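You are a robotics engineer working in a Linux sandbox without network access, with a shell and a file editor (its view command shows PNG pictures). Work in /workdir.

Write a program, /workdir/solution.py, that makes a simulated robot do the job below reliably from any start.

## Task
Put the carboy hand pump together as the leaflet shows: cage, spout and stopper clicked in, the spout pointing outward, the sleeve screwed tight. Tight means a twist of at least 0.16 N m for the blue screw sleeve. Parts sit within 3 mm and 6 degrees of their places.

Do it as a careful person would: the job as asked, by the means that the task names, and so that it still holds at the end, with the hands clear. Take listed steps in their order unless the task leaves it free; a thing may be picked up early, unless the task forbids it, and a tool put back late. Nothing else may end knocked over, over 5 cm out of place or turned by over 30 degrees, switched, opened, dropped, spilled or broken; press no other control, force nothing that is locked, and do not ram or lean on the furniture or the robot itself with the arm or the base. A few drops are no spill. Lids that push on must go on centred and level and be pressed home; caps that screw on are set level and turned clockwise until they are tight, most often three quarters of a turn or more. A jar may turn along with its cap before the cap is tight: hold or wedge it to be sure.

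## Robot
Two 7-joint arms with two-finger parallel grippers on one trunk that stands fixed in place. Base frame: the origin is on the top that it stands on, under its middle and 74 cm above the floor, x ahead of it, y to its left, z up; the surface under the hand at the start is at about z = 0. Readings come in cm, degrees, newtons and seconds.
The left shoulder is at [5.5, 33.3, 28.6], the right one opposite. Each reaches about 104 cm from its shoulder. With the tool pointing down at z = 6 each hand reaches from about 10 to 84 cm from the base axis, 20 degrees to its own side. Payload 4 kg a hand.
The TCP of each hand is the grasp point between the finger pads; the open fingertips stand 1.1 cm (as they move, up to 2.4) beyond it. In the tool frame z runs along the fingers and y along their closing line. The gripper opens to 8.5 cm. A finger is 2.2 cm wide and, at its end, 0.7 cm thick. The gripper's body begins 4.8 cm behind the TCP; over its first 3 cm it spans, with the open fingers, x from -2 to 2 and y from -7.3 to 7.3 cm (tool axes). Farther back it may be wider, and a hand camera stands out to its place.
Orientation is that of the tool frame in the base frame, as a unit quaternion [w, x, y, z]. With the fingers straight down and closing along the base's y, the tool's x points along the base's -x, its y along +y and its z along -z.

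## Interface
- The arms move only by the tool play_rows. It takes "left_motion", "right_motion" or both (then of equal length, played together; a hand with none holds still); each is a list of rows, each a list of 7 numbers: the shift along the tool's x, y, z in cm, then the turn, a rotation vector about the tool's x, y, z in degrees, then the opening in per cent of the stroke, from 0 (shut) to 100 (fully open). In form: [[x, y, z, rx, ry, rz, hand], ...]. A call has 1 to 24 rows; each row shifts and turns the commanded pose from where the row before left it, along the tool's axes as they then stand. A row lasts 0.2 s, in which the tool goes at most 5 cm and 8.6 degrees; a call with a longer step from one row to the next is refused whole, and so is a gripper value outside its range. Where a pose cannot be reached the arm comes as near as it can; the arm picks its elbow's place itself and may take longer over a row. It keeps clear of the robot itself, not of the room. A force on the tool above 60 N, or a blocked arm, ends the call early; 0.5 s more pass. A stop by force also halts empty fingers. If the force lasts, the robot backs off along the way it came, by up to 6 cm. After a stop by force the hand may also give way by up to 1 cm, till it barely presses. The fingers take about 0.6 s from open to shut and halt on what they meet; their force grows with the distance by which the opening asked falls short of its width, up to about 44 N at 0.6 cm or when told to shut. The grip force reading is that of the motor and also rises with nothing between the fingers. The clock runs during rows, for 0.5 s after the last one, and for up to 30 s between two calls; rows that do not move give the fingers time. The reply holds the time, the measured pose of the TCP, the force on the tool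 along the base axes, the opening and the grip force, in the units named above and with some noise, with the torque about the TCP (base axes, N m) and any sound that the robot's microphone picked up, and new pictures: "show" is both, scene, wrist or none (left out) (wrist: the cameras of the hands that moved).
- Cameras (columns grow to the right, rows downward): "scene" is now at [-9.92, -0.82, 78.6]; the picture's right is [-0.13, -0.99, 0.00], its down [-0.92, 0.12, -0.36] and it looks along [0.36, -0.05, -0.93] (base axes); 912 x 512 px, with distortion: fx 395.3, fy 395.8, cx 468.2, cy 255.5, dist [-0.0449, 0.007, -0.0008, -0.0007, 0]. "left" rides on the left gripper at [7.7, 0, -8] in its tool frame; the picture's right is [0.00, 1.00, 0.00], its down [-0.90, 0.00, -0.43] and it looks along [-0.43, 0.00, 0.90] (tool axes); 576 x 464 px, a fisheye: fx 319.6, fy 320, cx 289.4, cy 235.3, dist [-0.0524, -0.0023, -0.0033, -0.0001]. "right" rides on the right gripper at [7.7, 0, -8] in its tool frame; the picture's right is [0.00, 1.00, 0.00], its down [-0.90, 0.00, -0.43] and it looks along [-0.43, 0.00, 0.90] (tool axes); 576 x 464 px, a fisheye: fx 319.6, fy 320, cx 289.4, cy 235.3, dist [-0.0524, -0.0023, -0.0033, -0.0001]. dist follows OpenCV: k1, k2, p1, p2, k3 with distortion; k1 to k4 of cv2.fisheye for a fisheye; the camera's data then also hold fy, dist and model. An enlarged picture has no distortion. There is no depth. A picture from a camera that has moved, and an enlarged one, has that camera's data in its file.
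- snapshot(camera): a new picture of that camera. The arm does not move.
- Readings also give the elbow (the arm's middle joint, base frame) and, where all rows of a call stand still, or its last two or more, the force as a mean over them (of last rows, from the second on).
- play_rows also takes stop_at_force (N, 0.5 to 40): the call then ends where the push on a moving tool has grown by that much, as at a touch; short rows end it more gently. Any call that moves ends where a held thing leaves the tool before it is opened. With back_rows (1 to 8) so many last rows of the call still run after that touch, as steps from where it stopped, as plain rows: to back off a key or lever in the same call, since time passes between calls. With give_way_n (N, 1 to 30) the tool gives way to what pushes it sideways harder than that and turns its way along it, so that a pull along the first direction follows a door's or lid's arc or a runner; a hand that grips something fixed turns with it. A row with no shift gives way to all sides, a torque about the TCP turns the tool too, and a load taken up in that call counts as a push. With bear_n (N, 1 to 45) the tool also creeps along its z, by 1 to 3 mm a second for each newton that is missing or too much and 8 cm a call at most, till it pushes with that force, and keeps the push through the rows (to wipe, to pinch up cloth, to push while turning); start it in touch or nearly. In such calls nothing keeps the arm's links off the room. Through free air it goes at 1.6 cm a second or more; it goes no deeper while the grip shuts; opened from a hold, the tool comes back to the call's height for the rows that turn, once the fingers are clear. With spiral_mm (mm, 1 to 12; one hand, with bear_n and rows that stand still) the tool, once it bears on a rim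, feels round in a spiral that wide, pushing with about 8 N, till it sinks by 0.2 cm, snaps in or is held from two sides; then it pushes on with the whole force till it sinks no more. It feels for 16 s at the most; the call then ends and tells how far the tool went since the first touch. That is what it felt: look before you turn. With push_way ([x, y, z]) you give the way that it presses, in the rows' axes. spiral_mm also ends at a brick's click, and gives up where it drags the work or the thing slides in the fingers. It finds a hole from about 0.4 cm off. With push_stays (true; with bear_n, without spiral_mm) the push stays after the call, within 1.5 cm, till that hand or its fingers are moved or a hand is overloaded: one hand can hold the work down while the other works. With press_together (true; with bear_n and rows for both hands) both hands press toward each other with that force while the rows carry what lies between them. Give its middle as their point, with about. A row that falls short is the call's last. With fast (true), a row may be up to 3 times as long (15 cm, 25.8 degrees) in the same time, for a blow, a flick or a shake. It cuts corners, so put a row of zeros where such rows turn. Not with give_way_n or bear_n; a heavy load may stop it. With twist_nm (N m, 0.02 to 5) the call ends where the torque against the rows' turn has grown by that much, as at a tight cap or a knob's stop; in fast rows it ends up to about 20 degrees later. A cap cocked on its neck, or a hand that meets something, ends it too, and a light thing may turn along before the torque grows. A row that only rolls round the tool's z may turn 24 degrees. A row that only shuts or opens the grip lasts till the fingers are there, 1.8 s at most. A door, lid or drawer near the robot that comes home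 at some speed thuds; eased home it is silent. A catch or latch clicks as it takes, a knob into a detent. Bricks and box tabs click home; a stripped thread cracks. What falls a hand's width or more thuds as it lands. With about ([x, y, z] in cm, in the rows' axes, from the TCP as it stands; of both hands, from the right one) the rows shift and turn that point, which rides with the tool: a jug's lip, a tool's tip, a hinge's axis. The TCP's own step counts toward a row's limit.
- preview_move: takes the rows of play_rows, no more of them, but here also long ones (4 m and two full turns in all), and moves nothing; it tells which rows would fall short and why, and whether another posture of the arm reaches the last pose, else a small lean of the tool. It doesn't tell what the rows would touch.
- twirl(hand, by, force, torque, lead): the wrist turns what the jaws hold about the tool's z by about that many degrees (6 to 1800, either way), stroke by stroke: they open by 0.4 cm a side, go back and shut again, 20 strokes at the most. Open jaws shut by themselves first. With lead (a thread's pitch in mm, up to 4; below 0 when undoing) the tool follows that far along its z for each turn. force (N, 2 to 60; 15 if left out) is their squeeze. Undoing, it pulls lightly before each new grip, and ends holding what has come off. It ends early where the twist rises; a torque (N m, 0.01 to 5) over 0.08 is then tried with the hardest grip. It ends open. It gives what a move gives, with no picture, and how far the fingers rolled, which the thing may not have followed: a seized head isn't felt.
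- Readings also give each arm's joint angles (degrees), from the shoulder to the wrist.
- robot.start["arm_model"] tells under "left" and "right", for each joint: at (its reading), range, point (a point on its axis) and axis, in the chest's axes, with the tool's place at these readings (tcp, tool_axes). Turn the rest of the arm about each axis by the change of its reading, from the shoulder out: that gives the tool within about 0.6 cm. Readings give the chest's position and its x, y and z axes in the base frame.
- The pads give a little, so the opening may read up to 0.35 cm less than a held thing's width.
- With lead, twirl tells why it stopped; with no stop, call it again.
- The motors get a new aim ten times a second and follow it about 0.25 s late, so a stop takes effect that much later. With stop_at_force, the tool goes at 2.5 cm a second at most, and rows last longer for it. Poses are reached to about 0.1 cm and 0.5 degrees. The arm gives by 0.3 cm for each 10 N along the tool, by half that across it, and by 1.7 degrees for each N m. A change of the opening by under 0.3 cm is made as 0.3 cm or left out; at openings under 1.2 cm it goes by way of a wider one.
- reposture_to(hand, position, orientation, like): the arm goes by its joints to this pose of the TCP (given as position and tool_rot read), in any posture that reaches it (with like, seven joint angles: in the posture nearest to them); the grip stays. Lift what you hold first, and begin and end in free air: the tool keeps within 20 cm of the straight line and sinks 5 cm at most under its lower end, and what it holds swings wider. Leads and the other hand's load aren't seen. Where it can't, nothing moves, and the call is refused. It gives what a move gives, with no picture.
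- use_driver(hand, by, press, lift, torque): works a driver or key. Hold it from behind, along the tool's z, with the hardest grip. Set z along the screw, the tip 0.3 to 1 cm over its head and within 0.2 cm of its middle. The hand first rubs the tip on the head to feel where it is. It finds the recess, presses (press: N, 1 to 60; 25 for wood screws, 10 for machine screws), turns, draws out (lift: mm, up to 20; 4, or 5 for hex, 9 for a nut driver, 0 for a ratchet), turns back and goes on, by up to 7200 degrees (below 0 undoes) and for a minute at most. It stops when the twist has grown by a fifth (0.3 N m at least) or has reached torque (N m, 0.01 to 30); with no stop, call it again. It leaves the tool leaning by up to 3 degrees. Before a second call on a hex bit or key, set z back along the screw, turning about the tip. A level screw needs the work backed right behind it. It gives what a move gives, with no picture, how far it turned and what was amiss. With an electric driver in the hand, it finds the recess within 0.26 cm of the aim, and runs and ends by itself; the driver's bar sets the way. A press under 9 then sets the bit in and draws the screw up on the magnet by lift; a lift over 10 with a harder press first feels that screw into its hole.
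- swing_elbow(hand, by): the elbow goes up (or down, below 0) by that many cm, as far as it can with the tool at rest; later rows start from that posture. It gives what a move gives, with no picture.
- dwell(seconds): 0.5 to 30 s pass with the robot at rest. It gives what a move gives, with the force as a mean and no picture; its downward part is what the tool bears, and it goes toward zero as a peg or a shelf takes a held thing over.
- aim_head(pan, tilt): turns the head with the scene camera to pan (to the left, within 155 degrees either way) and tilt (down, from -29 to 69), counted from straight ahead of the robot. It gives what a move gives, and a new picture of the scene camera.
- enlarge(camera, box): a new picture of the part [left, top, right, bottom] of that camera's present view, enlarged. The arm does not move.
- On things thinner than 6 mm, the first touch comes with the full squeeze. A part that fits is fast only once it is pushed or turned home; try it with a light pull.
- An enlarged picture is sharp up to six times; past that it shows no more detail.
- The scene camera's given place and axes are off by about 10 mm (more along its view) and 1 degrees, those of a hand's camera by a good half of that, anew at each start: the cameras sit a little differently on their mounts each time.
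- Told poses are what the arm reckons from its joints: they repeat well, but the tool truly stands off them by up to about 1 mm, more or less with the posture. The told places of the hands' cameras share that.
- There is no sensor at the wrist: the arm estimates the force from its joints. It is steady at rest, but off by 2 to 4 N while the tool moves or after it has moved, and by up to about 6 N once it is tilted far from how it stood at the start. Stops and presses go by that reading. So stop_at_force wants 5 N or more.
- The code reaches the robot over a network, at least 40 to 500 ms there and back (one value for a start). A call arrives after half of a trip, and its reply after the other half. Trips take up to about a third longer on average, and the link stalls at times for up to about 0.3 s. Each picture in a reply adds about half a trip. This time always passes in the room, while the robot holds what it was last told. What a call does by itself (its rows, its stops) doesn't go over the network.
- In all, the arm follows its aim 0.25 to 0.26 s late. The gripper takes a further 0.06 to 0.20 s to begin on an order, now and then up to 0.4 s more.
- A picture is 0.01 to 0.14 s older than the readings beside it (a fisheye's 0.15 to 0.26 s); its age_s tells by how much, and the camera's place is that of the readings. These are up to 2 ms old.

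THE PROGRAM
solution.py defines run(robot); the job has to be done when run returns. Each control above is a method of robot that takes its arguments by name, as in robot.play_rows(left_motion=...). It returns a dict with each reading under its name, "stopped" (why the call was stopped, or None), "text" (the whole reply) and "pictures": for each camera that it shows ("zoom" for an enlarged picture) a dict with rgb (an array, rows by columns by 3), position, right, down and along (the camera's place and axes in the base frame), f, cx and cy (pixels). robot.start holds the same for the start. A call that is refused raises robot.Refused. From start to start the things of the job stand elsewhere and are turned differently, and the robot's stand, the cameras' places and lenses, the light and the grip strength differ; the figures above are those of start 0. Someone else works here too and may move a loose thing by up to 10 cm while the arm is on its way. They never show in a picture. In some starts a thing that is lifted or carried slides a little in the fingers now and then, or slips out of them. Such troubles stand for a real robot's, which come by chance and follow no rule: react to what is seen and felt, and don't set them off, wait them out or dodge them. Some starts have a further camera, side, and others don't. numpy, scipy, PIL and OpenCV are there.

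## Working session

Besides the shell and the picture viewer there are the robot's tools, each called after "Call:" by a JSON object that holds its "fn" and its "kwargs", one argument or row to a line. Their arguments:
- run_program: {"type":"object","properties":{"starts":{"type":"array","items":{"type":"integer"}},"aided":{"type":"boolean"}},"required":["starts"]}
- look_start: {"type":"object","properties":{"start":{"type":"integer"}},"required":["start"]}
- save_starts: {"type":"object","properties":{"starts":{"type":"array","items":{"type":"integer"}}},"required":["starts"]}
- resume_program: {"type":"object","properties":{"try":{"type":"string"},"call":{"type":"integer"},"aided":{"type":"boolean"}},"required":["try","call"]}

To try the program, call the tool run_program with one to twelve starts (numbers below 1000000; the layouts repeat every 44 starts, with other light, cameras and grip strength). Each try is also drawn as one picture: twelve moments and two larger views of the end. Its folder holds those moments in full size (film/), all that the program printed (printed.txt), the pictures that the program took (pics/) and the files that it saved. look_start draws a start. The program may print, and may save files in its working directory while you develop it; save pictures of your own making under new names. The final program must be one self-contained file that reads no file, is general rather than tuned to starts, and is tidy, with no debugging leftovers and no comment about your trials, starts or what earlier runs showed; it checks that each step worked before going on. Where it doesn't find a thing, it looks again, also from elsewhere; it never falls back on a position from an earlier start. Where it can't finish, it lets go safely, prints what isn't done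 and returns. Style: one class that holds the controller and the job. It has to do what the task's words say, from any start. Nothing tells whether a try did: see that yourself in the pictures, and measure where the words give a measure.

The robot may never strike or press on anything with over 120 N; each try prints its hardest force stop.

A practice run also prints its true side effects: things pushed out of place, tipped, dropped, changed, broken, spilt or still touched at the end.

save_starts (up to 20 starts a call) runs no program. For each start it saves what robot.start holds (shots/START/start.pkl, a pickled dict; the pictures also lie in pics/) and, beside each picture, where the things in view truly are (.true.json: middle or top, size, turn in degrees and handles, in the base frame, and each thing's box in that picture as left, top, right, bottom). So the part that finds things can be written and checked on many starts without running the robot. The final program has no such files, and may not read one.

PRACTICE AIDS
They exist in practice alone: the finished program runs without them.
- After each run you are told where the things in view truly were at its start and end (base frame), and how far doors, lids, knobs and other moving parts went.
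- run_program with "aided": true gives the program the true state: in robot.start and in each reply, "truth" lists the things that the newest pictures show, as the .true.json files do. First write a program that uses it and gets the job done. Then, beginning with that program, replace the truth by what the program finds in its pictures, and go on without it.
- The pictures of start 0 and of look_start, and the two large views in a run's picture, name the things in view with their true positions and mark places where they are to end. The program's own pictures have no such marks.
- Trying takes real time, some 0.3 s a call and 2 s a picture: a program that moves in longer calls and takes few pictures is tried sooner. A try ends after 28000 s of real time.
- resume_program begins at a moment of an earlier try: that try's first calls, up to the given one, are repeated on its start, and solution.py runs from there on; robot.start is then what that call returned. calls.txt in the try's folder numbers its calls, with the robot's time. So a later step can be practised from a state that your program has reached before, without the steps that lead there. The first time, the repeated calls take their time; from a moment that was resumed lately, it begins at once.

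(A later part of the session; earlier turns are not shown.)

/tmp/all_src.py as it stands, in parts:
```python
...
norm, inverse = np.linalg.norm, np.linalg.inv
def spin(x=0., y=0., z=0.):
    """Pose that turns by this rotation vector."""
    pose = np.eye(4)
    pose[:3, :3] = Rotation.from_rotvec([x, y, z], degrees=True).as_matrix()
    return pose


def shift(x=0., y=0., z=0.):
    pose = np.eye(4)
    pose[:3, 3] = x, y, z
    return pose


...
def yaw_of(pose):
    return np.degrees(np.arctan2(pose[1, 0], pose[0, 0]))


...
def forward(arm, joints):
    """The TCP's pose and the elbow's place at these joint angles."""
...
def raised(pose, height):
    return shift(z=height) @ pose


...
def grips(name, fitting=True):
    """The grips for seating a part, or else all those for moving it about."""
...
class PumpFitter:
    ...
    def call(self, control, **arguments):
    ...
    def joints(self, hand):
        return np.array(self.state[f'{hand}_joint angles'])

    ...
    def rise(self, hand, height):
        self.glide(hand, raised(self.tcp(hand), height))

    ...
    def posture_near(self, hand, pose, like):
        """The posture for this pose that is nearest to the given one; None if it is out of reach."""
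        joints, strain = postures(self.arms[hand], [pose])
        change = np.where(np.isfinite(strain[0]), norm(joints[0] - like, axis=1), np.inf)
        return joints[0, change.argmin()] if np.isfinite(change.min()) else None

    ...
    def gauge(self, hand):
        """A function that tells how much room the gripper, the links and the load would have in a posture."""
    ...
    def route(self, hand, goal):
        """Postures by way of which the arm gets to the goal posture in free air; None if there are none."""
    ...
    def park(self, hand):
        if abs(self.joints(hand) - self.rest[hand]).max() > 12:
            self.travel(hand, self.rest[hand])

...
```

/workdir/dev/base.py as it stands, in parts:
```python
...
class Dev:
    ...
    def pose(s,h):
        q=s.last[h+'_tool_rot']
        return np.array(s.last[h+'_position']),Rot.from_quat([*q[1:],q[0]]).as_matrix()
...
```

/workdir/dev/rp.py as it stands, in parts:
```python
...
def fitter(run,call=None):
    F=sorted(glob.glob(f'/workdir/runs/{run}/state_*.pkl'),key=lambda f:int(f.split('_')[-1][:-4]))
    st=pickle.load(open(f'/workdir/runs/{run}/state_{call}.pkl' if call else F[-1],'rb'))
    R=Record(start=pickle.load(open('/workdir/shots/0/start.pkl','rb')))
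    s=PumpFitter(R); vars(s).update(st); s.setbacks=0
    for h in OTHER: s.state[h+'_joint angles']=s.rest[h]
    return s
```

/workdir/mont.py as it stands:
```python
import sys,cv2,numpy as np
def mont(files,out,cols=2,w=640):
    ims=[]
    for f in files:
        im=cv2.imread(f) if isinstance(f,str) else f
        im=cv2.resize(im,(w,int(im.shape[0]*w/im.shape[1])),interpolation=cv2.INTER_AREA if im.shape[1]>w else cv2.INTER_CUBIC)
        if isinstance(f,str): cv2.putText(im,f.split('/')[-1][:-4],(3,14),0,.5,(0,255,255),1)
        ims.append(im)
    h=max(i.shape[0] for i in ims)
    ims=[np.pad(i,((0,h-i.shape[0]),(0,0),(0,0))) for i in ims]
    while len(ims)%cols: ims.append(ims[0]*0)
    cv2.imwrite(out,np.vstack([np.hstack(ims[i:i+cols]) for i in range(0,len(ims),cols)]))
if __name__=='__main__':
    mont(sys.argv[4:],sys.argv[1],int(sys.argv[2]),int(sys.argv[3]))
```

View /tmp/m.png

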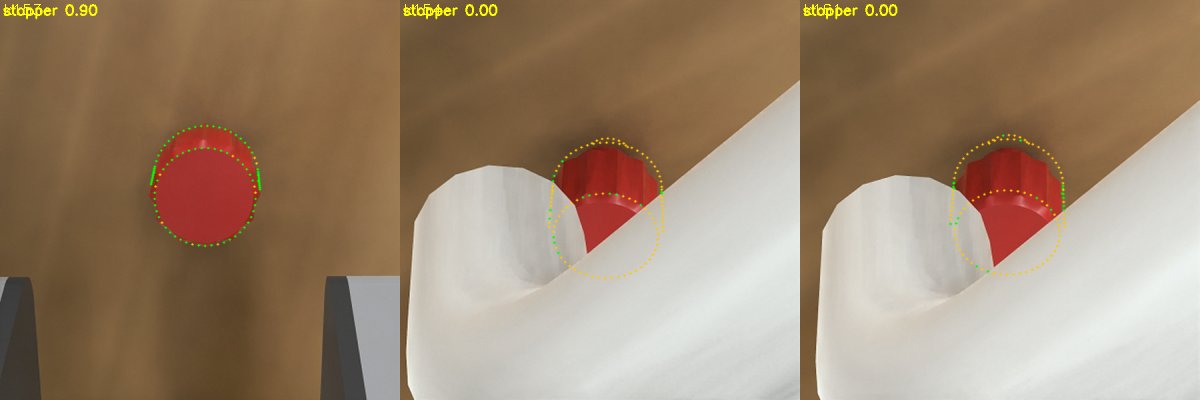

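```bash
cd /workdir/dev; cat > t17.py <<'EOF'
from rp import *
s=fitter('023_start4',569)
hand='left'; start=np.array([36,35,0,110,-26,29,76.]); goal=np.array([82,31,0,104,19,49,-113.])
s.state['left_joint angles']=start; s.state['left_gripper_width']=1.59
g=[g for g in grips('stopper') if norm(g.pose[:3,3]-[.14,0,3.74])<.02][0]
del s.poses['stopper']
s.held[hand]=Record(name='stopper',pose=inverse(g.pose),width=1.6)
gap=s.gauge(hand)
print(s.poses['body'][:3,3],yaw_of(s.poses['body']),s.state['right_gripper_width'])
print(gap(start),gap(goal))
for j in (start,goal):
  for h in (0,.5,1,2,4,6,8,14,22):
    q=s.posture_near(hand,raised(forward(s.arms[hand],j)[0],h),j); print(h,q is not None and (q.round(),gap(q)))
print(s.route(hand,goal))
EOF
python3 t17.py; W=190 ../lg 023_start3 460 695 "XXX|held#" | head -130
```

```text
[24.32 -6.59  0.04] 18.31040138447388 8.53
[0.63 5.33 3.28] [0.7  0.33 1.11]
0 (array([ 36.,  35.,   0., 110., -26.,  29.,  76.]), array([0.51, 5.33, 3.29]))
0.5 (array([ 36.,  34.,  -0., 110., -25.,  30.,  75.]), array([0.55, 5.33, 3.79]))
1 (array([ 36.,  34.,   0., 110., -25.,  30.,  74.]), array([0.59, 5.33, 3.97]))
2 (array([ 36.,  33.,   0., 109., -24.,  32.,  73.]), array([0.66, 5.33, 3.46]))
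4 (array([ 36.,  30.,  -0., 108., -22.,  35.,  71.]), array([1.62, 5.33, 3.13]))
6 (array([ 36.,  28.,   0., 107., -20.,  38.,  69.]), array([2.1 , 5.33, 3.31]))
8 (array([ 36.,  26.,   0., 105., -19.,  41.,  67.]), array([3.  , 5.33, 3.79]))
14 (array([ 36.,  21.,   0., 100., -16.,  51.,  63.]), array([3.  , 5.33, 7.4 ]))
22 (array([ 36.,  17.,  -0.,  91., -14.,  64.,  59.]), array([ 3.  ,  5.33, 14.34]))
0 (array([  82.,   31.,    0.,  104.,   19.,   49., -113.]), array([0.8 , 0.23, 1.24]))
0.5 (array([  82.,   31.,    0.,  104.,   19.,   50., -113.]), array([0.8 , 0.26, 1.24]))
1 (array([  82.,   30.,   -0.,  103.,   19.,   51., -112.]), array([0.83, 0.23, 1.24]))
2 (array([  82.,   29.,   -0.,  103.,   18.,   52., -112.]), array([1.44, 0.2 , 1.3 ]))
4 (array([  82.,   27.,    0.,  101.,   17.,   55., -111.]), array([2.13, 0.18, 2.22]))
6 (array([  82.,   26.,    0.,  100.,   17.,   58., -109.]), array([3.  , 0.11, 3.05]))
8 (array([  82.,   24.,    0.,   98.,   16.,   62., -108.]), array([3.  , 0.18, 4.21]))
14 (array([  82.,   20.,   -0.,   91.,   15.,   71., -105.]), array([3.  , 0.19, 9.45]))
22 (array([  82.,   18.,   -0.,   80.,   14.,   85., -102.]), array([ 3.  ,  0.09, 17.21]))
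None
[460] SEAT#117 spout [-0. 0.03 0.28 -1.04 -1.9 -4.36] q 0.86 share 0.82 ('true', ([8.64, 0.03, 8.5]), 0, 'yaw', -1.0, 'bodytilt', 0)
[460] STEP stopper
[460] route left [28. 32.87 36.] [0 -13 0 108 0 85 50] 2 0.1s
[463] route right [25.16 -31.99 11.1] [2 17 0 135 -1 43 -1] 4 0.1s
[468] see#118 r stopper 1 [23.57 -30.81 1.24] yaw -79 lean 90 q 0.89 share 0.81 sc 5.7 err [-0.03 0.01 0.04] tilt 90/90
[468] see#118 r stopper 26 [23.58 -30.81 1.26] yaw -80 lean 90 q 0.89 share 0.74 sc 5.7 err [-0.02 0.01 0.06] tilt 90/90
[468] PLAN stopper 13 ('right', 'cost 8.5 pitch 60', ([2.23, 0. , 2.24]), ([0., 0., 165.]), 5) 65.3s
[469] route right [28.11 -7.65 16.82] [49 15 0 119 0 47 0] 4 0.1s
[474] see#119 r body 1 [28.2 -7.7 0.13] yaw -86 lean 0 q 0.80 share 0.60 sc 68.2 err [0.03 -0.01 0.13 0.01]
[481] glide right STOP off [0.06 -0.01 0.06] F [-0.4 -0.2 0.6] w 5.9
[484] see#120 r body 1 [28.24 -7.71 0.03] yaw 79 lean 0 q 0.81 share 0.66 sc 78.4 err [0.02 -0. 0.03 -0.43]
[484] see#120 r body 24 [28.24 -7.71 0.03] yaw 79 lean 0 q 0.80 share 0.58 sc 78.0 err [0.02 -0. 0.03 -0.44]
[484] MOVED [0.04 -0.02 -0.11 0.07 -0.02 -0.45]
[484] PLAN stopper 13 ('right', 'cost 6.5 pitch 60', ([2.23, 0. , 2.24]), None, 5) 1.0s
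[484] PICK stopper right open 2.9 pitch 60 lean 30
[485] route right [24.1 -32.92 7.47] [-36 29 0 141 -34 38 -11] 4 0.1s
[491] see#121 r stopper 1 [23.6 -30.7 1.11] yaw -82 lean 90 q 0.90 share 0.72 sc 6.1 err [-0.02 0.11 -0.09] tilt 90/90
[496] route right [27.92 -14.42 11.09] [-13 46 0 132 122 -61 -2] None 2.1s
[496] PRINT stopper: no free way for the right arm
[496] SETBACK
[498] route right [23.43 -27.89 7.85] [71 52 0 129 -146 -60 0] 5 0.5s
[504] REFUSED reposture_to was refused: it found no way there; nothing moved
[504] PRINT stopper: reposture_to was refused: it found no way there; nothing moved
[504] STEP stopper
[504] PRINT stopper: it or the body is not to be seen
[504] SETBACK
[506] route right [45.79 18.08 7.47] [76 60 0 89 -95 -58 37] 3 0.1s
[507] REFUSED reposture_to was refused: it found no way there; nothing moved
[507] PRINT stopper: reposture_to was refused: it found no way there; nothing moved
[507] STEP stopper
[507] route right [27.94 -18.89 36.] [32 -7 0 103 0 84 148] 2 0.1s
[510] route left [27.93 18.88 36.] [32 -7 0 103 0 84 148] 2 0.0s
[513] leaflet (([44.5, -8.]), -3) trays [(([29.5, 16.]), 0), (([29. , -29.5]), 8)] [([54.7, -8.5], -93.0), ([30.0, 16.0], -90.0), ([29.3, -29.0], -82.0)]
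[514] see#125 r body 24 [28.18 -7.7 0.01] yaw 79 lean 0 q 0.81 share 0.74 sc 82.9 err [-0.04 0.01 0.01 -0.36]
[515] see#126 l body 24 [28.03 -7.6 -0.] yaw 78 lean 0 q 0.77 share 0.69 sc 71.1 err [-0.19 0.11 -0. -0.76]
[516] route left [28. 32.87 36.] [0 -13 0 108 0 85 50] 2 0.0s
[518] route right [53.61 -8.09 36.28] [18 34 -22 52 12 96 145] 2 0.1s
[521] leaflet (([45. , -8.5]), -3) trays [(([29.5, 16.]), 0), (([29. , -29.5]), 8)] [([54.7, -8.5], -93.0), ([30.0, 16.0], -90.0), ([29.3, -29.0], -82.0)]
[521] route right [28. -32.88 36.] [0 -13 0 108 0 85 50] 2 0.1s
[524] route left [53.55 12.07 36.27] [12 31 -24 57 12 94 148] 2 0.1s
[528] leaflet (([44.5, -8.5]), -3) trays [(([29.5, 16.]), 0), (([29. , -29.5]), 8)] [([54.7, -8.5], -93.0), ([30.0, 16.0], -90.0), ([29.3, -29.0], -82.0)]
[528] route left [28. 32.87 36.] [0 -13 0 108 0 85 50] 2 0.1s
[531] route right [29.53 -39.29 35.82] [-69 -12 -41 104 -8 85 -150] 2 0.1s
[535] leaflet (([45. , -8.5]), -3) trays [(([29.5, 16.]), 0), (([29., -29.]), 8)] [([54.7, -8.5], -93.0), ([30.0, 16.0], -90.0), ([29.3, -29.0], -82.0)]
[536] route right [28. -32.88 36.] [0 -13 0 108 0 85 50] 2 0.1s
[539] route left [29.53 39.28 35.82] [-69 -12 -41 104 -8 85 -150] 2 0.1s
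[543] leaflet (([45. , -8.5]), -3) trays [(([29.5, 16.]), 0), (([29., -29.]), 8)] [([54.7, -8.5], -93.0), ([30.0, 16.0], -90.0), ([29.3, -29.0], -82.0)]
[543] route left [28. 32.87 36.] [0 -13 0 108 0 85 50] 2 0.1s
[546] route right [21.89 -1.94 36.] [63 5 0 91 0 84 117] 2 0.1s
[550] leaflet (([45. , -8.5]), -3) trays [(([29.5, 16.]), 0), (([29., -29.]), 8)] [([54.7, -8.5], -93.0), ([30.0, 16.0], -90.0), ([29.3, -29.0], -82.0)]
[551] route right [28. -32.88 36.] [0 -13 0 108 0 85 50] 2 0.1s
[553] route left [21.88 1.94 36.01] [63 5 0 92 0 84 117] 2 0.0s
[557] leaflet (([45. , -8.5]), -3) trays [(([29.5, 16.]), 0), (([29., -29.]), 8)] [([54.7, -8.5], -93.0), ([30.0, 16.0], -90.0), ([29.3, -29.0], -82.0)]
[557] route left [28. 32.87 36.] [0 -13 0 108 0 85 50] 2 0.0s
[560] route right [54.75 -36.46 35.75] [12 25 28 67 -12 91 -151] 2 0.1s
[564] leaflet (([45. , -8.5]), -3) trays [(([29.5, 16.]), 0), (([29., -29.]), 8)] [([54.7, -8.5], -93.0), ([30.0, 16.0], -90.0), ([29.3, -29.0], -82.0)]
[564] route right [28. -32.88 36.] [0 -13 0 108 0 85 50] 2 0.1s
[566] reposture_to {'hand': 'right', 'position': [36.91147931935581, -33.683613473050784, 37.610871722236425], 'orientation': [-0.03403650665348967, 0.9796726024495689, -0.1973661326897316, 
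[566] PRINT stopper: it or the body is not to be seen
[566] SETBACK
[568] STEP stopper
[568] route left [27.93 18.88 36.] [32 -7 0 103 0 84 148] 2 0.0s
[571] route right [27.94 -18.89 36.] [32 -7 0 103 0 84 148] 2 0.1s
[576] leaflet (([44.5, -8.5]), -3) trays [(([30., 16.]), 0), (([29. , -29.5]), 8)] [([54.7, -8.5], -93.0), ([30.0, 16.0], -90.0), ([29.3, -29.0], -82.0)]
[577] see#139 l stopper 26 [20.78 20.89 1.22] yaw 70 lean 90 q 0.90 share 0.65 sc 4.8 err [-0.22 0.17 0.02] tilt 90/90
[577] route right [28. -32.88 36.] [0 -13 0 108 0 85 50] 2 0.0s
[579] route left [21.62 18.89 11.14] [39 19 0 132 -3 44 -6] 2 0.1s
[583] see#140 l stopper 1 [21. 20.79 1.3] yaw -114 lean 90 q 0.90 share 0.92 sc 5.2 err [0.01 0.08 0.1] tilt 90/90
[583] see#140 l stopper 26 [21. 20.8 1.29] yaw -110 lean 90 q 0.91 share 0.80 sc 5.3 err [0. 0.08 0.09] tilt 90/90
[583] PLAN stopper 0 None 0.0s
[583] PICK stopper right open 3.3 pitch 90 lean 0
[583] route left [28. 32.87 36.] [0 -13 0 108 0 85 50] 2 0.1s
[586] route right [20.95 19.71 7.14] [74 46 0 83 0 51 -97] 2 0.1s
[591] see#141 r stopper 1 [21. 20.72 1.31] yaw -114 lean 90 q 0.89 share 0.91 sc 5.0 err [-0. 0. 0.11] tilt 90/90
[596] route right [23.9 20.07 8.08] [68 40 0 97 -11 29 31] 2 0.0s
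[601] glide right off [-0.05 0.07 0.07] F [1.6 0.1 0.8] w 2.02
[602] glide right off [0.01 0.01 0.1] F [-0.9 -1.8 3.9] w 2.02
[605] see#144 r stopper 1 [23.05 19.92 1.24] yaw -0 lean 90 q 0.91 share 0.94 sc 4.8 err [0.05 -0.08 0.04] tilt 90/90
[605] see#144 r stopper 26 [23.05 19.92 1.24] yaw -0 lean 90 q 0.91 share 0.95 sc 4.8 err [0.05 -0.08 0.04] tilt 90/90
[605] PUT [23. 20. 1.2] 90
[605] PLAN stopper 56 ('right', 'cost 5.5 pitch 60', ([-1.83, 0. , 2.93]), None, 5) 14.2s
[605] PICK stopper right open 2.9 pitch 60 lean 30
[606] route right [25.89 20. 7.09] [56 60 0 60 -25 79 133] 2 0.1s
[609] see#145 r stopper 1 [23.1 19.94 1.24] yaw -0 lean 90 q 0.90 share 0.87 sc 5.1 err [0.1 -0.07 0.04] tilt 90/90
[614] route right [28.4 -13.89 11.57] [-5 46 0 121 -47 68 -11] 4 0.3s
[622] see#147 r body 1 [28.26 -7.59 0.01] yaw 78 lean 0 q 0.75 share 0.68 sc 43.9 err [0.04 0.12 0.01 -1.07]
[623] route left [30.06 1.64 16.1] [31 18 0 126 -52 37 -66] 2 0.1s
[627] see#148 l body 1 [28.11 -7.64 0.02] yaw 78 lean 0 q 0.72 share 0.79 sc 45.7 err [-0.11 0.07 0.02 -1.16]
[632] see#149 r body 1 [28.38 -7.63 0.03] yaw 78 lean 0 q 0.83 share 0.81 sc 41.7 err [0.06 0.07 0.03 0.14]
[636] glide right STOP off [0.01 -0.1 1.26] F [-1.5 -1.4 -1.6] w 1.58
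[639] see#151 r body 1 [28.43 -7.64 0.04] yaw 78 lean 0 q 0.84 share 0.83 sc 43.1 err [0.11 0.07 0.04 -0.52]
[643] glide right STOP off [0.01 -0.08 1.18] F [-0.8 -2.6 -2.8] w 1.58
[644] bear right 9 {'spiral_mm': 3} moved [0.17 -0.17 -0.54] F [-1.8 -0.1 7.4] other [3.3 2.5 0.]
[646] glide right off [-0.01 -0.18 -0.34] F [-0.9 -1.7 -1.6] w 2.56
[650] see#153 r body 1 [28.41 -7.61 0.04] yaw 78 lean 0 q 0.81 share 0.80 sc 41.2 err [0.09 0.09 0.04 -0.6]
[651] SEAT#154 stopper [-0.02 -0.01 0.14 0.3 -0.32 0.] q 0.94 share 0.67 ('true', ([-4.86, -0.11, 5.9]), 0, 'yaw', -68.0, 'bodytilt', 0)
[651] PLAN stopper 6 ('right', 'cost 1.9 pitch 20', ([0.81, 0. , 5.03]), None, 5) 2.9s
[651] route right [28. -32.88 36.] [0 -13 0 108 0 85 50] 2 0.1s
[654] route left [30.33 1.68 16.15] [30 19 0 125 -51 37 -67] 2 0.0s
[656] see#155 l body 1 [28.18 -7.65 0.04] yaw 78 lean 0 q 0.76 share 0.77 sc 48.8 err [-0.14 0.06 0.04 -0.92]
[660] route right [27.69 -13.06 13.67] [21 14 0 134 -35 36 117] 2 0.1s
[663] see#156 r body 1 [28.38 -7.7 0.08] yaw 79 lean 0 q 0.66 share 0.37 sc 40.4 err [0.06 0.01 0.08 -0.22]
[663] see#156 r body 24 [28.39 -7.71 0.04] yaw 79 lean 0 q 0.65 share 0.35 sc 39.8 err [0.07 -0.01 0.04 -0.24]
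[666] glide right off [-0.06 0.02 -0.02] F [-1.3 -0.7 0.8] w 0.0
[667] glide right STOP off [0.02 -0.02 0.74] F [-0.1 -1.2 1.3] w 0.0
[668] bear right 12 {} moved [0.01 -0.07 -0.11] F [-1. -3. 10.9] other [-1.6 -0.2 2.6]
[669] bear right 18 {} moved [0.07 -0.01 -0.09] F [-1.5 -4.6 18.2] other [-1.5 0.4 3.3]
[670] bear right 24 {} moved [0. 0. -0.01] F [-1.8 -2.9 23.5] other [-1.4 0.7 3.9]
[671] bear right 30 {} moved [0.01 0. -0.02] F [-2. -2.9 29.4] other [-1.3 0.4 4.7]
[672] bear right 36 {} moved [0. -0.01 -0.02] F [-2.9 -3.3 38.5] other [-1.2 -0.1 5.4]
[673] bear right 42 {} moved [0.01 -0.01 0.] F [-3.4 -3.6 44.7] other [-1.4 -0.1 6.1]
[674] REFUSED play_rows was refused: 48 is not a number from 1 to 45
[674] PRINT stopper: play_rows was refused: 48 is not a number from 1 to 45
[674] SETBACK
[675] play_rows {} ['heard: snap']
[676] glide left off [0.02 0.04 -0.28] F [-1.5 2.1 0.2] w 2.16
[680] glide right off [-0.05 0.13 -0.27] F [-0.8 -0.6 0.1] w 1.01
[682] STEP stopper
[682] PLAN stopper 6 ('right', 'cost 1.9 pitch 20', ([0.81, 0. , 5.03]), None, 5) 3.1s
[682] route right [28. -32.88 36.] [0 -13 0 108 0 85 50] 2 0.1s
[685] route left [30.22 1.63 16.18] [31 18 0 126 -52 37 -67] 2 0.0s
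[687] see#157 l body 1 [28.33 -3.97 0.08] yaw 81 lean 0 q 0.75 share 0.70 sc 50.2 err [-0.21 0.04 0.08 -0.54]
[687] PRINT stopper: the body has moved
[687] SETBACK
[692] route left [28. 32.87 36.] [0 -13 0 108 0 85 50] 2 0.1s
[695] PRINT Not done: stopper.
[695] WALL {'play_rows': (269, 1248), 'reposture_to': (265, 1015), 'snapshot': (17, 31), 'enlarge': (141, 305)} total 2903 cpu 231
```

```bash
cd /workdir/dev; W=190 ../lg 023_start6 490 521 "XXX|held#"; cat > t17.py <<'EOF'
from rp import *
def case(run,call,hand,start,goal,gp,body=None):
    s=fitter(run,call); start=np.array(start,float); goal=np.array(goal,float)
    if body: s.poses['body']=shift(*body[:2])@spin(z=body[2])
    s.state[hand+'_joint angles']=start; s.state[hand+'_gripper_width']=1.59
    g=[g for g in grips('stopper') if norm(g.pose[:3,3]-gp)<.02][0]
    s.poses.pop('stopper',None)
    s.held[hand]=Record(name='stopper',pose=inverse(g.pose),width=1.6)
    gap=s.gauge(hand)
    print(run,gap(start),gap(goal))
    for j in (start,goal):
      for h in (0,1,2,4,6,8,14,22):
        q=s.posture_near(hand,raised(forward(s.arms[hand],j)[0],h),j); print(h,q is not None and (q.round(),gap(q)))
    print(s.route(hand,goal)); return s
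if __name__=='__main__':
    case('023_start4',500,'right',[5,34,0,125,-4,51,-3],[-4,46,0,128,130,-63,-5],[2.23,0,2.24])
    s=case('023_start4',500,'right',[5,30,0,122,-4,55,-3],[79,52,0,136,-135,-54,-7],[2.23,0,2.24])
    print(s.arms['right'].limits)
EOF
python3 t17.py; grep -h -B1 -A1 "heard: snap" ../runs/02[0-3]_start*/log.txt | grep -E "bear|glide" | cut -c1-120 | tail -50
```

```text
[500] see#123 l stopper 1 [22.77 -19.7 1.15] yaw -30 lean 90 q 0.91 share 0.69 sc 5.9 err [-0.13 0. -0.05] tilt 90/90
[505] route left [31.82 8. 10.9] [1 47 0 121 120 -65 -12] None 0.7s
[505] PRINT stopper: no free way for the left arm
[505] SETBACK
[507] route left [23.31 -17.9 7.68] [67 53 0 139 7 -72 2] 3 0.9s
[515] glide left off [0.04 -0.1 0.08] F [-1.4 -2.7 -2.6] w 1.61
[516] glide left off [-0.01 0.05 0.01] F [-0.7 -2.5 -2.1] w 1.61
[519] see#126 l stopper 1 [23.96 -19.91 0.35] yaw -0 lean 0 q 0.85 share 0.79 sc 5.1 err [-0.04 -0.01 -0.05] tilt 0/0
[519] see#126 l stopper 26 [23.96 -19.91 0.35] yaw -0 lean 0 q 0.85 share 0.78 sc 5.1 err [-0.04 -0.01 -0.05] tilt 0/0
[519] PUT [24. -20. 0.4] 0
[520] STEP stopper
[520] route left [22.42 -19.13 11.44] [79 37 0 94 18 40 119] 4 0.1s
023_start4 [3.   5.33 3.94] [0.52 5.33 0.75]
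0 (array([  5.,  34.,  -0., 125.,  -4.,  51.,  -3.]), array([3.  , 5.33, 3.95]))
1 (array([  5.,  32.,  -0., 125.,  -4.,  53.,  -3.]), array([3.  , 5.33, 4.95]))
2 (array([  5.,  31.,  -0., 124.,  -4.,  55.,  -3.]), array([3.  , 5.33, 5.95]))
4 (array([  5.,  28.,   0., 123.,  -4.,  59.,  -4.]), array([3.  , 5.33, 7.95]))
6 (array([  5.,  25.,   0., 122.,  -4.,  62.,  -4.]), array([3.  , 5.33, 9.6 ]))
8 (array([  5.,  23.,  -0., 121.,  -4.,  66.,  -4.]), array([ 3.  ,  5.33, 11.34]))
14 (array([  5.,  16.,  -0., 116.,  -3.,  78.,  -5.]), array([ 3.  ,  5.33, 11.51]))
22 (array([  5.,   9.,  -0., 107.,  -3.,  93.,  -6.]), array([ 3.  ,  5.33, 11.54]))
0 (array([ -4.,  46.,   0., 128., 130., -63.,  -5.]), array([0.45, 5.33, 0.67]))
1 (array([ -4.,  44.,  -0., 128., 130., -64.,  -6.]), array([0.54, 5.33, 0.68]))
2 (array([ -4.,  43.,  -0., 128., 131., -65.,  -8.]), array([0.99, 5.33, 0.69]))
4 (array([ -4.,  39.,  -0., 128., 132., -67., -11.]), array([1.84, 5.33, 1.62]))
6 (array([ -4.,  36.,   0., 128., 133., -70., -14.]), array([2.78, 5.33, 2.5 ]))
8 (array([ -4.,  33.,   0., 127., 134., -73., -16.]), array([3.  , 5.33, 3.72]))
14 (array([ -4.,  24.,   0., 124., 136., -81., -25.]), array([3.  , 5.33, 9.09]))
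22 (array([ -4.,  14.,   0., 118., 137., -93., -36.]), array([ 3.  ,  5.33, 16.9 ]))
None
023_start4 [3.   5.33 6.26] [2.47 1.69 5.18]
0 (array([  5.,  30.,   0., 122.,  -4.,  55.,  -3.]), array([3.  , 5.33, 6.26]))
1 (array([  5.,  29.,  -0., 122.,  -4.,  57.,  -3.]), array([3.  , 5.33, 7.11]))
2 (array([  5.,  27.,   0., 121.,  -4.,  59.,  -3.]), array([3.  , 5.33, 7.91]))
4 (array([  5.,  25.,  -0., 120.,  -4.,  63.,  -4.]), array([3.  , 5.33, 9.61]))
6 (array([  5.,  22.,  -0., 118.,  -4.,  66.,  -4.]), array([ 3.  ,  5.33, 11.32]))
8 (array([  5.,  20.,  -0., 117.,  -4.,  70.,  -4.]), array([ 3.  ,  5.33, 12.77]))
14 (array([  5.,  14.,  -0., 111.,  -3.,  82.,  -5.]), array([ 3.  ,  5.33, 20.26]))
22 (array([  5.,   9.,   0., 102.,  -3.,  97.,  -6.]), array([ 3.  ,  5.33, 28.26]))
0 (array([  79.,   52.,    0.,  136., -135.,  -54.,   -7.]), array([2.49, 1.6 , 5.18]))
1 (array([  79.,   50.,    0.,  136., -136.,  -55.,   -6.]), array([2.89, 1.65, 6.06]))
2 (array([  79.,   48.,   -0.,  136., -137.,  -56.,   -4.]), array([3.  , 1.63, 6.78]))
4 (array([  79.,   44.,   -0.,  137., -138.,  -59.,   -1.]), array([3.  , 1.77, 8.39]))
6 (array([  79.,   40.,   -0.,  137., -140.,  -62.,    2.]), array([ 3.  ,  1.75, 10.14]))
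8 (array([  79.,   36.,    0.,  137., -141.,  -65.,    5.]), array([ 3.  ,  1.81, 11.96]))
14 (array([  79.,   25.,   -0.,  134., -144.,  -76.,   13.]), array([ 3.  ,  1.81, 16.97]))
22 (array([  79.,   12.,   -0.,  129., -145.,  -91.,   24.]), array([ 3.  ,  1.79, 27.19]))
[array([  5.,  30.,   0., 122.,  -4.,  55.,  -3.]), array([  5.21,  15.63,  -0.  , 113.31,  -3.44,  78.01,  -4.77]), array([  79.17,   24.86,   -0.  ,  134.45, -144.03,  -76.1 ,   13.43]), array([  79.,   52.,    0.,  136., -135.,  -54.,   -7.])]
[[-175.  175.]
 [-126.  126.]
 [-175.  175.]
 [   2.  145.]
 [-175.  175.]
 [-117.  117.]
 [-175.  175.]]
[415] bear right 24 {} moved [-0.04 -0.03 -0.11] F [-1.4 -6.3 25.3] other [-0.4 -2.6  3.9]
[153] bear left 24 {} moved [ 0.   -0.03 -0.01] F [-0.4  2.6 23. ] other [ 0.3 -0.8  1.3]
[154] play_rows {'bear_n': 30} ['heard: snap']
[154] bear left 30 {} moved [ 0.    0.02 -0.13] F [-1.4  4.1 30.8] other [ 0.1 -0.7  1.3]
[164] bear left 30 {} moved [ 0.06 -0.08 -0.05] F [-2.1  2.5 30.7] other [ 0.4  1.  -0.5]
[165] play_rows {'bear_n': 36} ['heard: snap']
[165] bear left 36 {} moved [-0.02  0.03 -0.06] F [-3.   3.8 35.2] other [ 0.5  1.  -0.5]
[398] bear right 18 {} moved [ 0.04 -0.01 -0.02] F [-4.1 -0.3 17. ] other [ 0.8 -1.2  1.5]
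[399] play_rows {'bear_n': 24} ['heard: snap']
[399] bear right 24 {} moved [ 0.   -0.02 -0.12] F [-4.7 -2.8 24.4] other [ 0.9 -0.8  1.7]
[164] bear right 24 {} moved [ 0.08  0.07 -0.09] F [-4.5 -0.7 24.2] other [ 0.  -0.8  0.4]
[165] play_rows {'bear_n': 30} ['heard: snap']
[165] bear right 30 {} moved [-0.06 -0.06 -0.04] F [-3.8 -3.8 29.6] other [ 0.1 -0.8  0.4]
[451] bear right 12 {} moved [ 0.01  0.03 -0.1 ] F [-1.  -1.9 11.1] other [0.8 0.9 3. ]
[452] play_rows {'bear_n': 18} ['heard: snap']
[452] bear right 18 {} moved [ 0.02 -0.04 -0.09] F [-3.2 -2.5 18.7] other [1.2 0.4 4.1]
[676] glide left  off [ 0.02  0.04 -0.28] F [-1.5  2.1  0.2] w 2.16
[192] bear right 18 {} moved [ 0.    0.   -0.02] F [-1.2 -1.6 18.7] other [-0.7  0.1 -0.1]
[193] play_rows {'bear_n': 24} ['heard: snap']
[193] bear right 24 {} moved [ 0.01 -0.02 -0.13] F [-3.8 -2.6 22.5] other [-0.6  0.1 -0.1]
[434] bear right 12 {} moved [ 0.03 -0.01 -0.04] F [-1.7  0.1 12.6] other [-2.5 -0.5  0.3]
[435] play_rows {'bear_n': 18} ['heard: snap']
[435] bear right 18 {} moved [-0.06 -0.01 -0.12] F [-1.5 -2.6 18.5] other [-2.6 -0.6  2. ]
[166] bear right 18 {} moved [ 0.02  0.04 -0.02] F [-1.7 -2.7 17.2] other [ 2.5 -3.3 -1. ]
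[167] play_rows {'bear_n': 24} ['heard: snap']
[167] bear right 24 {} moved [-0.02  0.   -0.14] F [-2.7 -3.9 23.1] other [ 2.4 -3.2 -1.1]
[410] bear right 24 {} moved [ 0.01  0.03 -0.02] F [-4.  -4.9 23.4] other [-0.6 -1.1  3.3]
[411] play_rows {'bear_n': 30} ['heard: snap']
[411] bear right 30 {} moved [ 0.01 -0.01 -0.09] F [-5.6 -4.2 29.9] other [0.5 0.5 4. ]
[565] bear left 24 {} moved [ 0.05 -0.01 -0.01] F [-2.   0.9 23.4] other [-0.1 -1.6  3.7]
[566] play_rows {'bear_n': 30} ['heard: snap']
[566] bear left 30 {} moved [-0.05  0.03 -0.69] F [-2.   5.  30.2] other [-0.6 -1.   3.4]
[158] bear right 18 {} moved [ 0.04  0.02 -0.01] F [-5.5  0.1 17.5] other [0.8 0.2 0.2]
[159] play_rows {'bear_n': 24} ['heard: snap']
[159] bear right 24 {} moved [ 0.01  0.02 -0.08] F [-7.5 -2.4 25. ] other [0.8 0.2 0.2]
[394] bear right 12 {} moved [ 0.05  0.06 -0.09] F [-0.5 -3.4 12.6] other [ 3.2 -1.5  1. ]
[395] play_rows {'bear_n': 18} ['heard: snap']
[395] bear right 18 {} moved [ 0.    0.01 -0.09] F [-0.8 -4.8 18.2] other [ 4.1 -1.1  2.1]
[490] bear right 12 {} moved [ 0.01 -0.08 -0.09] F [-5.1 -2.5 11.5] other [ 0.7 -0.1  1.5]
[491] play_rows {'bear_n': 18} ['heard: snap']
[491] bear right 18 {} moved [ 0.    0.   -0.08] F [-7.5 -2.2 17.5] other [1.1 0.2 1.8]
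[165] bear left 12 {} moved [-0.01 -0.08 -0.08] F [-0.3 -0.6 11.4] other [ 1.7  0.6 -1.9]
[166] play_rows {'bear_n': 18} ['heard: snap']
[166] bear left 18 {} moved [ 0.02  0.02 -0.09] F [-3.5  2.  18.5] other [ 1.7  0.7 -1.9]
[422] bear right 18 {} moved [-0.03  0.01  0.01] F [ 0.8 -4.3 19.5] other [-1.4 -2.8  3.1]
[423] play_rows {'bear_n': 24} ['heard: snap']
[423] bear right 24 {} moved [ 0.01 -0.03 -0.11] F [ 1.1 -5.  23.4] other [-1.3 -2.   3.4]
[471] bear left 24 {} moved [ 0.    0.   -0.01] F [-1.6 -1.  23.3] other [2.  0.8 2.7]
[472] play_rows {'bear_n': 30} ['heard: snap']
[472] bear left 30 {} moved [-0.04 -0.01 -0.1 ] F [-1.3 -3.5 30.9] other [2.6 1.6 3.5]
```

```bash
cd /workdir; cat mk.py; cat > dev/x_flip.py <<'EOF'
class Trial(Debug):
    def hop(s,hand,j):
        j=np.array(j,float); T=forward(s.arms[hand],j)[0]; x,y,z,w=Rotation.from_matrix(T[:3,:3]).as_quat().tolist()
        try:
            r=s.call('reposture_to',hand=hand,position=T[:3,3].tolist(),orientation=[w,x,y,z],like=j.tolist()); print('ok',j,s.joints(hand),T[:3,3],r['stopped'])
        except Setback as e: print('NO',j,T[:3,3],e)
    def work(s):
        s.rise('right',10); s.park('left'); s.park('right')
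        a=np.array([5.21,15.63,0,113.31,-3.44,78.01,-4.77]); b=np.array([79.17,24.86,0,134.45,-144.03,-76.1,13.43])
        for n in (4,3,5,1,2):
            s.hop('right',a); print('hops',n)
            for j in np.linspace(a,b,n+1)[1:]: s.hop('right',j)
EOF
python3 mk.py -x dev/x_flip.py
```

```text
# mk.py [-x experiment.py] [RUN CALL]: builds solution.py with the debug wrapper
import sys,glob,pickle,zlib,base64,subprocess
a=sys.argv[1:]; extra=''
if a[:1]==['-x']: extra=open(a[1]).read(); a=a[2:]
res=None
if a:
    st=pickle.load(open(f'/workdir/runs/{a[0]}/state_{a[1]}.pkl','rb')); n=int(a[0].split('start')[1])
    st['arm_model']=pickle.load(open('/workdir/shots/0/start.pkl','rb'))['arm_model']
    res=base64.b64encode(zlib.compress(pickle.dumps(st))).decode()
open('/workdir/solution.py','w').write(''.join(open(f).read() for f in sorted(glob.glob('/workdir/src/*.py')))+f'\nRESUME={res!r}\n'+open('/workdir/dev/dbg.py').read()+extra)
subprocess.run(['python3','-c','import solution'],cwd='/workdir')
```

Call:
{"fn": "run_program", "kwargs": {
  "starts": [4],
  "aided": true
}}

```text
start 4: the program ran to its end; ended at 82 s after 26 calls; force stops 0; side effects: none; picture: runs/024_start4/film.png
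truly, at the start (base frame, cm): hand pump body middle [24.5, -6.9, 3.7], turned -159.0 degrees; red mushroom valve middle [30.0, 20.3, 1.4], turned 172.0 degrees; pale blue bellows middle [30.2, 9.2, 2.7], turned -91.0 degrees; white push top middle [28.2, -25.5, 2.3], turned 159.0 degrees; white valve cage middle [23.0, 12.1, 1.7], turned 19.0 degrees; blue screw sleeve middle [36.5, -26.6, 3.1], turned -90.0 degrees; white spout middle [31.2, -35.2, 4.6], turned 0.0 degrees; red vent stopper middle [24.3, -33.9, 1.2], turned 57.0 degrees; hand pump leaflet middle [54.8, -6.2, 13.3], turned -94.0 degrees; valve parts tray middle [28.2, 14.8, 0.7], turned -78.0 degrees; spout parts tray middle [30.0, -30.4, 2.5], turned -90.0 degrees
truly, at the end (base frame, cm): hand pump body middle [24.5, -6.9, 3.7], turned -159.0 degrees; red mushroom valve middle [30.0, 20.3, 1.4], turned 172.0 degrees; pale blue bellows middle [30.2, 9.2, 2.7], turned -91.0 degrees; white push top middle [28.2, -25.5, 2.3], turned 159.0 degrees; white valve cage middle [23.0, 12.1, 1.7], turned 19.0 degrees; blue screw sleeve middle [36.5, -26.6, 3.1], turned -90.0 degrees; white spout middle [31.2, -35.2, 4.6], turned 0.0 degrees; red vent stopper middle [24.3, -33.9, 1.2], turned 57.0 degrees; spout parts tray middle [30.0, -30.4, 2.5], turned -90.0 degrees; hand pump leaflet middle [54.8, -6.2, 13.3], turned -94.0 degrees; valve parts tray middle [28.2, 14.8, 0.7], turned -78.0 degrees
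   0.   123.88 -73.73   0.95   4.33] [ 41.3  20.3  -1.3 123.9 -70.4   0.4   1. ] [43.39  1.74 17.46] None
[10] ok [  60.68   22.55    0.    129.16 -108.88  -37.57    8.88] [  59.8   22.8   -1.4  129.2 -108.2  -38.3    7.9] [39.75 -9.15 15.29] None
[11] ok [  79.17   24.86    0.    134.45 -144.03  -76.1    13.43] [  77.7   24.7   -1.9  134.4 -143.9  -76.6   12.9] [ 24.89 -27.74  21.83] None
[12] NO [  5.21  15.63   0.   113.31  -3.44  78.01  -4.77] [ 27.52 -29.06  21.81] reposture_to was refused: it found no way there; nothing moved
[12] hops 3
[13] ok [ 29.86  18.71   0.   120.36 -50.3   26.64   1.3 ] [ 29.3  18.7  -0.7 120.8 -51.2  26.    2. ] [40.11 -0.93 18.01] None
[14] ok [ 54.52  21.78   0.   127.4  -97.17 -24.73   7.36] [ 53.3  21.7  -1.3 127.4 -97.3 -24.8   7.7] [42.36 -3.93 15.72] None
[15] ok [  79.17   24.86    0.    134.45 -144.03  -76.1    13.43] [  77.2   24.6   -2.6  134.5 -143.7  -76.7   12.6] [ 24.89 -27.74  21.83] None
[16] NO [  5.21  15.63   0.   113.31  -3.44  78.01  -4.77] [ 27.52 -29.06  21.81] reposture_to was refused: it found no way there; nothing moved
[16] hops 5
[17] ok [ 20.    17.48   0.   117.54 -31.56  47.19  -1.13] [ 19.7  17.4  -0.3 117.6 -31.5  47.1  -1.2] [35.76 -9.36 17.95] None
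[18] ok [ 34.79  19.32   0.   121.77 -59.68  16.37   2.51] [ 32.4  19.4  -3.2 121.6 -57.   15.4  -0.1] [41.8   1.21 17.98] None
[19] ok [ 49.59  21.17   0.   125.99 -87.79 -14.46   6.15] [ 49.3  21.2  -0.2 126.2 -85.9 -14.3   4.4] [43.41 -0.78 16.42] None
[20] ok [  64.38   23.01    0.    130.22 -115.91  -45.28    9.79] [  63.5   22.9   -1.2  130.4 -115.2  -45.5    9. ] [ 37.53 -12.77  15.5 ] None
[21] ok [  79.17   24.86    0.    134.45 -144.03  -76.1    13.43] [  77.1   24.9   -2.7  134.4 -143.8  -76.8   12.7] [ 24.89 -27.74  21.83] None
[22] NO [  5.21  15.63   0.   113.31  -3.44  78.01  -4.77] [ 27.52 -29.06  21.81] reposture_to was refused: it found no way there; nothing moved
[22] hops 1
[23] ok [  79.17   24.86    0.    134.45 -144.03  -76.1    13.43] [  77.1   25.    -2.6  134.3 -143.7  -76.9   12.6] [ 24.89 -27.74  21.83] None
[24] ok [  5.21  15.63   0.   113.31  -3.44  78.01  -4.77] [  6.5  15.3   1.8 113.5  -3.9  77.9  -4.2] [ 27.52 -29.06  21.81] None
[24] hops 2
[25] ok [ 42.19  20.25   0.   123.88 -73.73   0.95   4.33] [ 40.9  20.3  -1.5 123.8 -65.8   0.6  -3.4] [43.39  1.74 17.46] None
[26] ok [  79.17   24.86    0.    134.45 -144.03  -76.1    13.43] [  76.9   25.2   -3.2  134.3 -143.7  -77.    12.1] [ 24.89 -27.74  21.83] None
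```

```bash
cd /workdir/dev; W=190 ../lg 023_start26 20 126 "XXX|held#|route|body" | head -40;  W=190 ../lg 023_start7 340 375 "XXX|held#|route|body" | head; ls ../runs/023_start26/pics | head -12
```

```text
[35] mount left [-0.13 -0.2 0.29 0.02 -0.11 -0.27] err [0.13 0.09 0. -0.33]
[54] mount right [-0.14 -0.53 -0.48 0.13 0.37 0.58] err [0.05 0.23 0. -0.24]
[61] leaflet (([45., 6.]), 0) trays [(([28., -20.]), 4), (([30. , 30.5]), 172)] [([54.6, 6.2], -91.0), ([29.6, 30.4], -97.0), ([28.1, -20.1], -87.0)]
[64] see#19 r sleeve 26 [34.43 -15.75 0.51] yaw -0 lean 0 q 0.85 share 0.94 sc 40.9 err [0.03 0.14 0.06] tilt 0/0
[65] see#20 l sleeve 26 [34.45 -15.99 0.45] yaw -0 lean 0 q 0.89 share 0.94 sc 37.8 err [0.05 -0.09 -0.] tilt 0/0
[66] see#21 l bellows 25 [38.91 31.87 0.27] yaw 0 lean 0 q 0.81 share 0.92 sc 17.0 err [0.21 0.07 -0.13] tilt 0/0
[67] see#22 r spout 72 [26.46 -24.84 0.5] yaw 3 lean 0 q 0.90 share 0.73 sc 21.2 err [0.11 0.12 -0. 0.06]
[68] see#23 r spout 72 [26.45 -24.84 0.5] yaw 3 lean 0 q 0.90 share 0.70 sc 21.2 err [0.1 0.12 -0. 0.05]
[69] see#24 r spout 72 [26.46 -24.84 0.5] yaw 3 lean 0 q 0.90 share 0.74 sc 21.0 err [0.11 0.12 -0. 0.05]
[70] see#25 r top 50 [23.53 -14.55 0.45] yaw -0 lean 0 q 0.96 share 0.93 sc 26.3 err [0.03 0.15 -0.] tilt 0/0
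[71] see#26 l top 50 [23.53 -14.64 0.44] yaw -0 lean 0 q 0.87 share 0.79 sc 18.9 err [0.03 0.06 -0.01] tilt 0/0
[72] see#27 l cage 26 [21.38 32.62 2.9] yaw -180 lean 180 q 0.83 share 0.45 sc 8.2 err [0.18 0.12 -0.1] tilt 180/0
[73] see#28 l cage 26 [45.08 72.6 1.49] yaw 155 lean 90 q 0.68 share 0.53 sc 4.6 err [25.04 39.52 -0.21] tilt 90/0
[74] see#29 l spout 72 [26.45 -25.17 0.49] yaw 4 lean 0 q 0.86 share 0.66 sc 18.8 err [0.09 -0.21 -0.01 0.59]
[75] see#30 l cage 26 [31.54 -26.1 1.89] yaw -174 lean 90 q 0.55 share 0.22 sc 1.1 err [11.59 -58.26 0.19] tilt 90/0
[75] see#30 l spout 72 [26.44 -25.16 0.5] yaw 3 lean 0 q 0.83 share 0.67 sc 17.3 err [0.09 -0.19 -0. 0.45]
[76] see#31 l cage 26 [31.56 -26.08 1.9] yaw -170 lean 90 q 0.63 share 0.34 sc 2.8 err [11.61 -58.23 0.19] tilt 90/0
[76] see#31 l spout 72 [26.44 -25.16 0.5] yaw 3 lean 0 q 0.85 share 0.65 sc 18.0 err [0.09 -0.19 -0. 0.46]
[78] see#33 l spout 72 [26.52 -25.61 0.11] yaw 3 lean 0 q 0.83 share 0.64 sc 18.0 err [0.17 -0.65 -0.39 0.09]
[83] see#38 r stopper 26 [23.86 -23.86 1.2] yaw -164 lean 90 q 0.85 share 0.75 sc 4.4 err [0.1 0.17 0.] tilt 90/90
[84] see#39 l valve 50 [28.66 23.97 0.39] yaw 0 lean 0 q 0.82 share 0.81 sc 10.4 err [0.16 0.07 -0.01] tilt 0/0
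[84] see#39 l stopper 26 [28.69 23.81 0.37] yaw -0 lean 0 q 0.52 share 0.84 sc 1.5 err [5.89 48.11 0.17] tilt 0/90
[85] see#40 l stopper 26 [71.09 -62.87 0.78] yaw -20 lean 90 q 0.52 share 0.33 sc 2.1 err [49.24 -38.89 -0.42] tilt 90/90
[85] STEP valve
[85] PLAN valve 32 ('right', 'cost 0.9 pitch 15', ([-0.14, 0. , 3.85]), None, None) 1.1s
[85] PICK valve right open 2.5 pitch 15 lean 15
[93] see#41 r valve 1 [28.52 24.01 0.48] yaw 0 lean 0 q 0.96 share 0.93 sc 12.6 err [0.02 0.12 0.08] tilt 0/0
[107] glide right STOP off [-0.02 -0.07 0.78] F [-0.2 1.7 1.5] w 1.2
[112] STEP cage
[118] see#48 l cage 1 [21.21 32.6 2.8] yaw -180 lean 180 q 0.91 share 0.21 sc 12.3 err [0.01 0.1 -0.2] tilt 180/0
[118] PLAN cage 0 None 0.0s
[118] PRINT cage: there is no way to take the cage
[118] SETBACK
[123] STEP cage
[125] see#49 l cage 1 [21.24 32.52 2.82] yaw -180 lean 180 q 0.91 share 0.30 sc 12.1 err [0.04 0.02 -0.18] tilt 180/0
[125] PLAN cage 0 None 0.0s
[125] PRINT cage: there is no way to take the cage
[125] SETBACK
[340] WIND True [(3, -0.4, 0.21, -0.12), (8, 0.1, 0.2, -0.16), (8, 0.4, 0.26, -0.26), (8, 1.0, 0.57, -0.35), (3, 3.2, 0.93, -0.59), (3, 5.1, 1.19, -0.72)]
[341] glide right off [-0.19 0.39 -0.02] F [-1.8 0.9 1.] w 7.59
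[346] STEP spout
[346] PLAN spout 45 None 46.9s
[346] PLAN spout 45 None 46.1s
[346] PRINT spout: there is no way to take the spout
[346] SETBACK
[349] glide left off [0.01 0.03 -1.06] F [0.9 -0.8 -3.2] w 3.6
[354] STEP spout
[362] see#103 r spout 1 [73.51 -3.84 0.16] yaw 83 lean 0 q 0.56 share 0.60 sc 7.0 err [0.1 0.08 -0.34 0.24]
000_left.json
000_left.png
000_right.json
000_right.png
000_scene.json
000_scene.png
004_right.json
004_right.png
013_left.json
013_left.png
014_zoom.json
014_zoom.png
```

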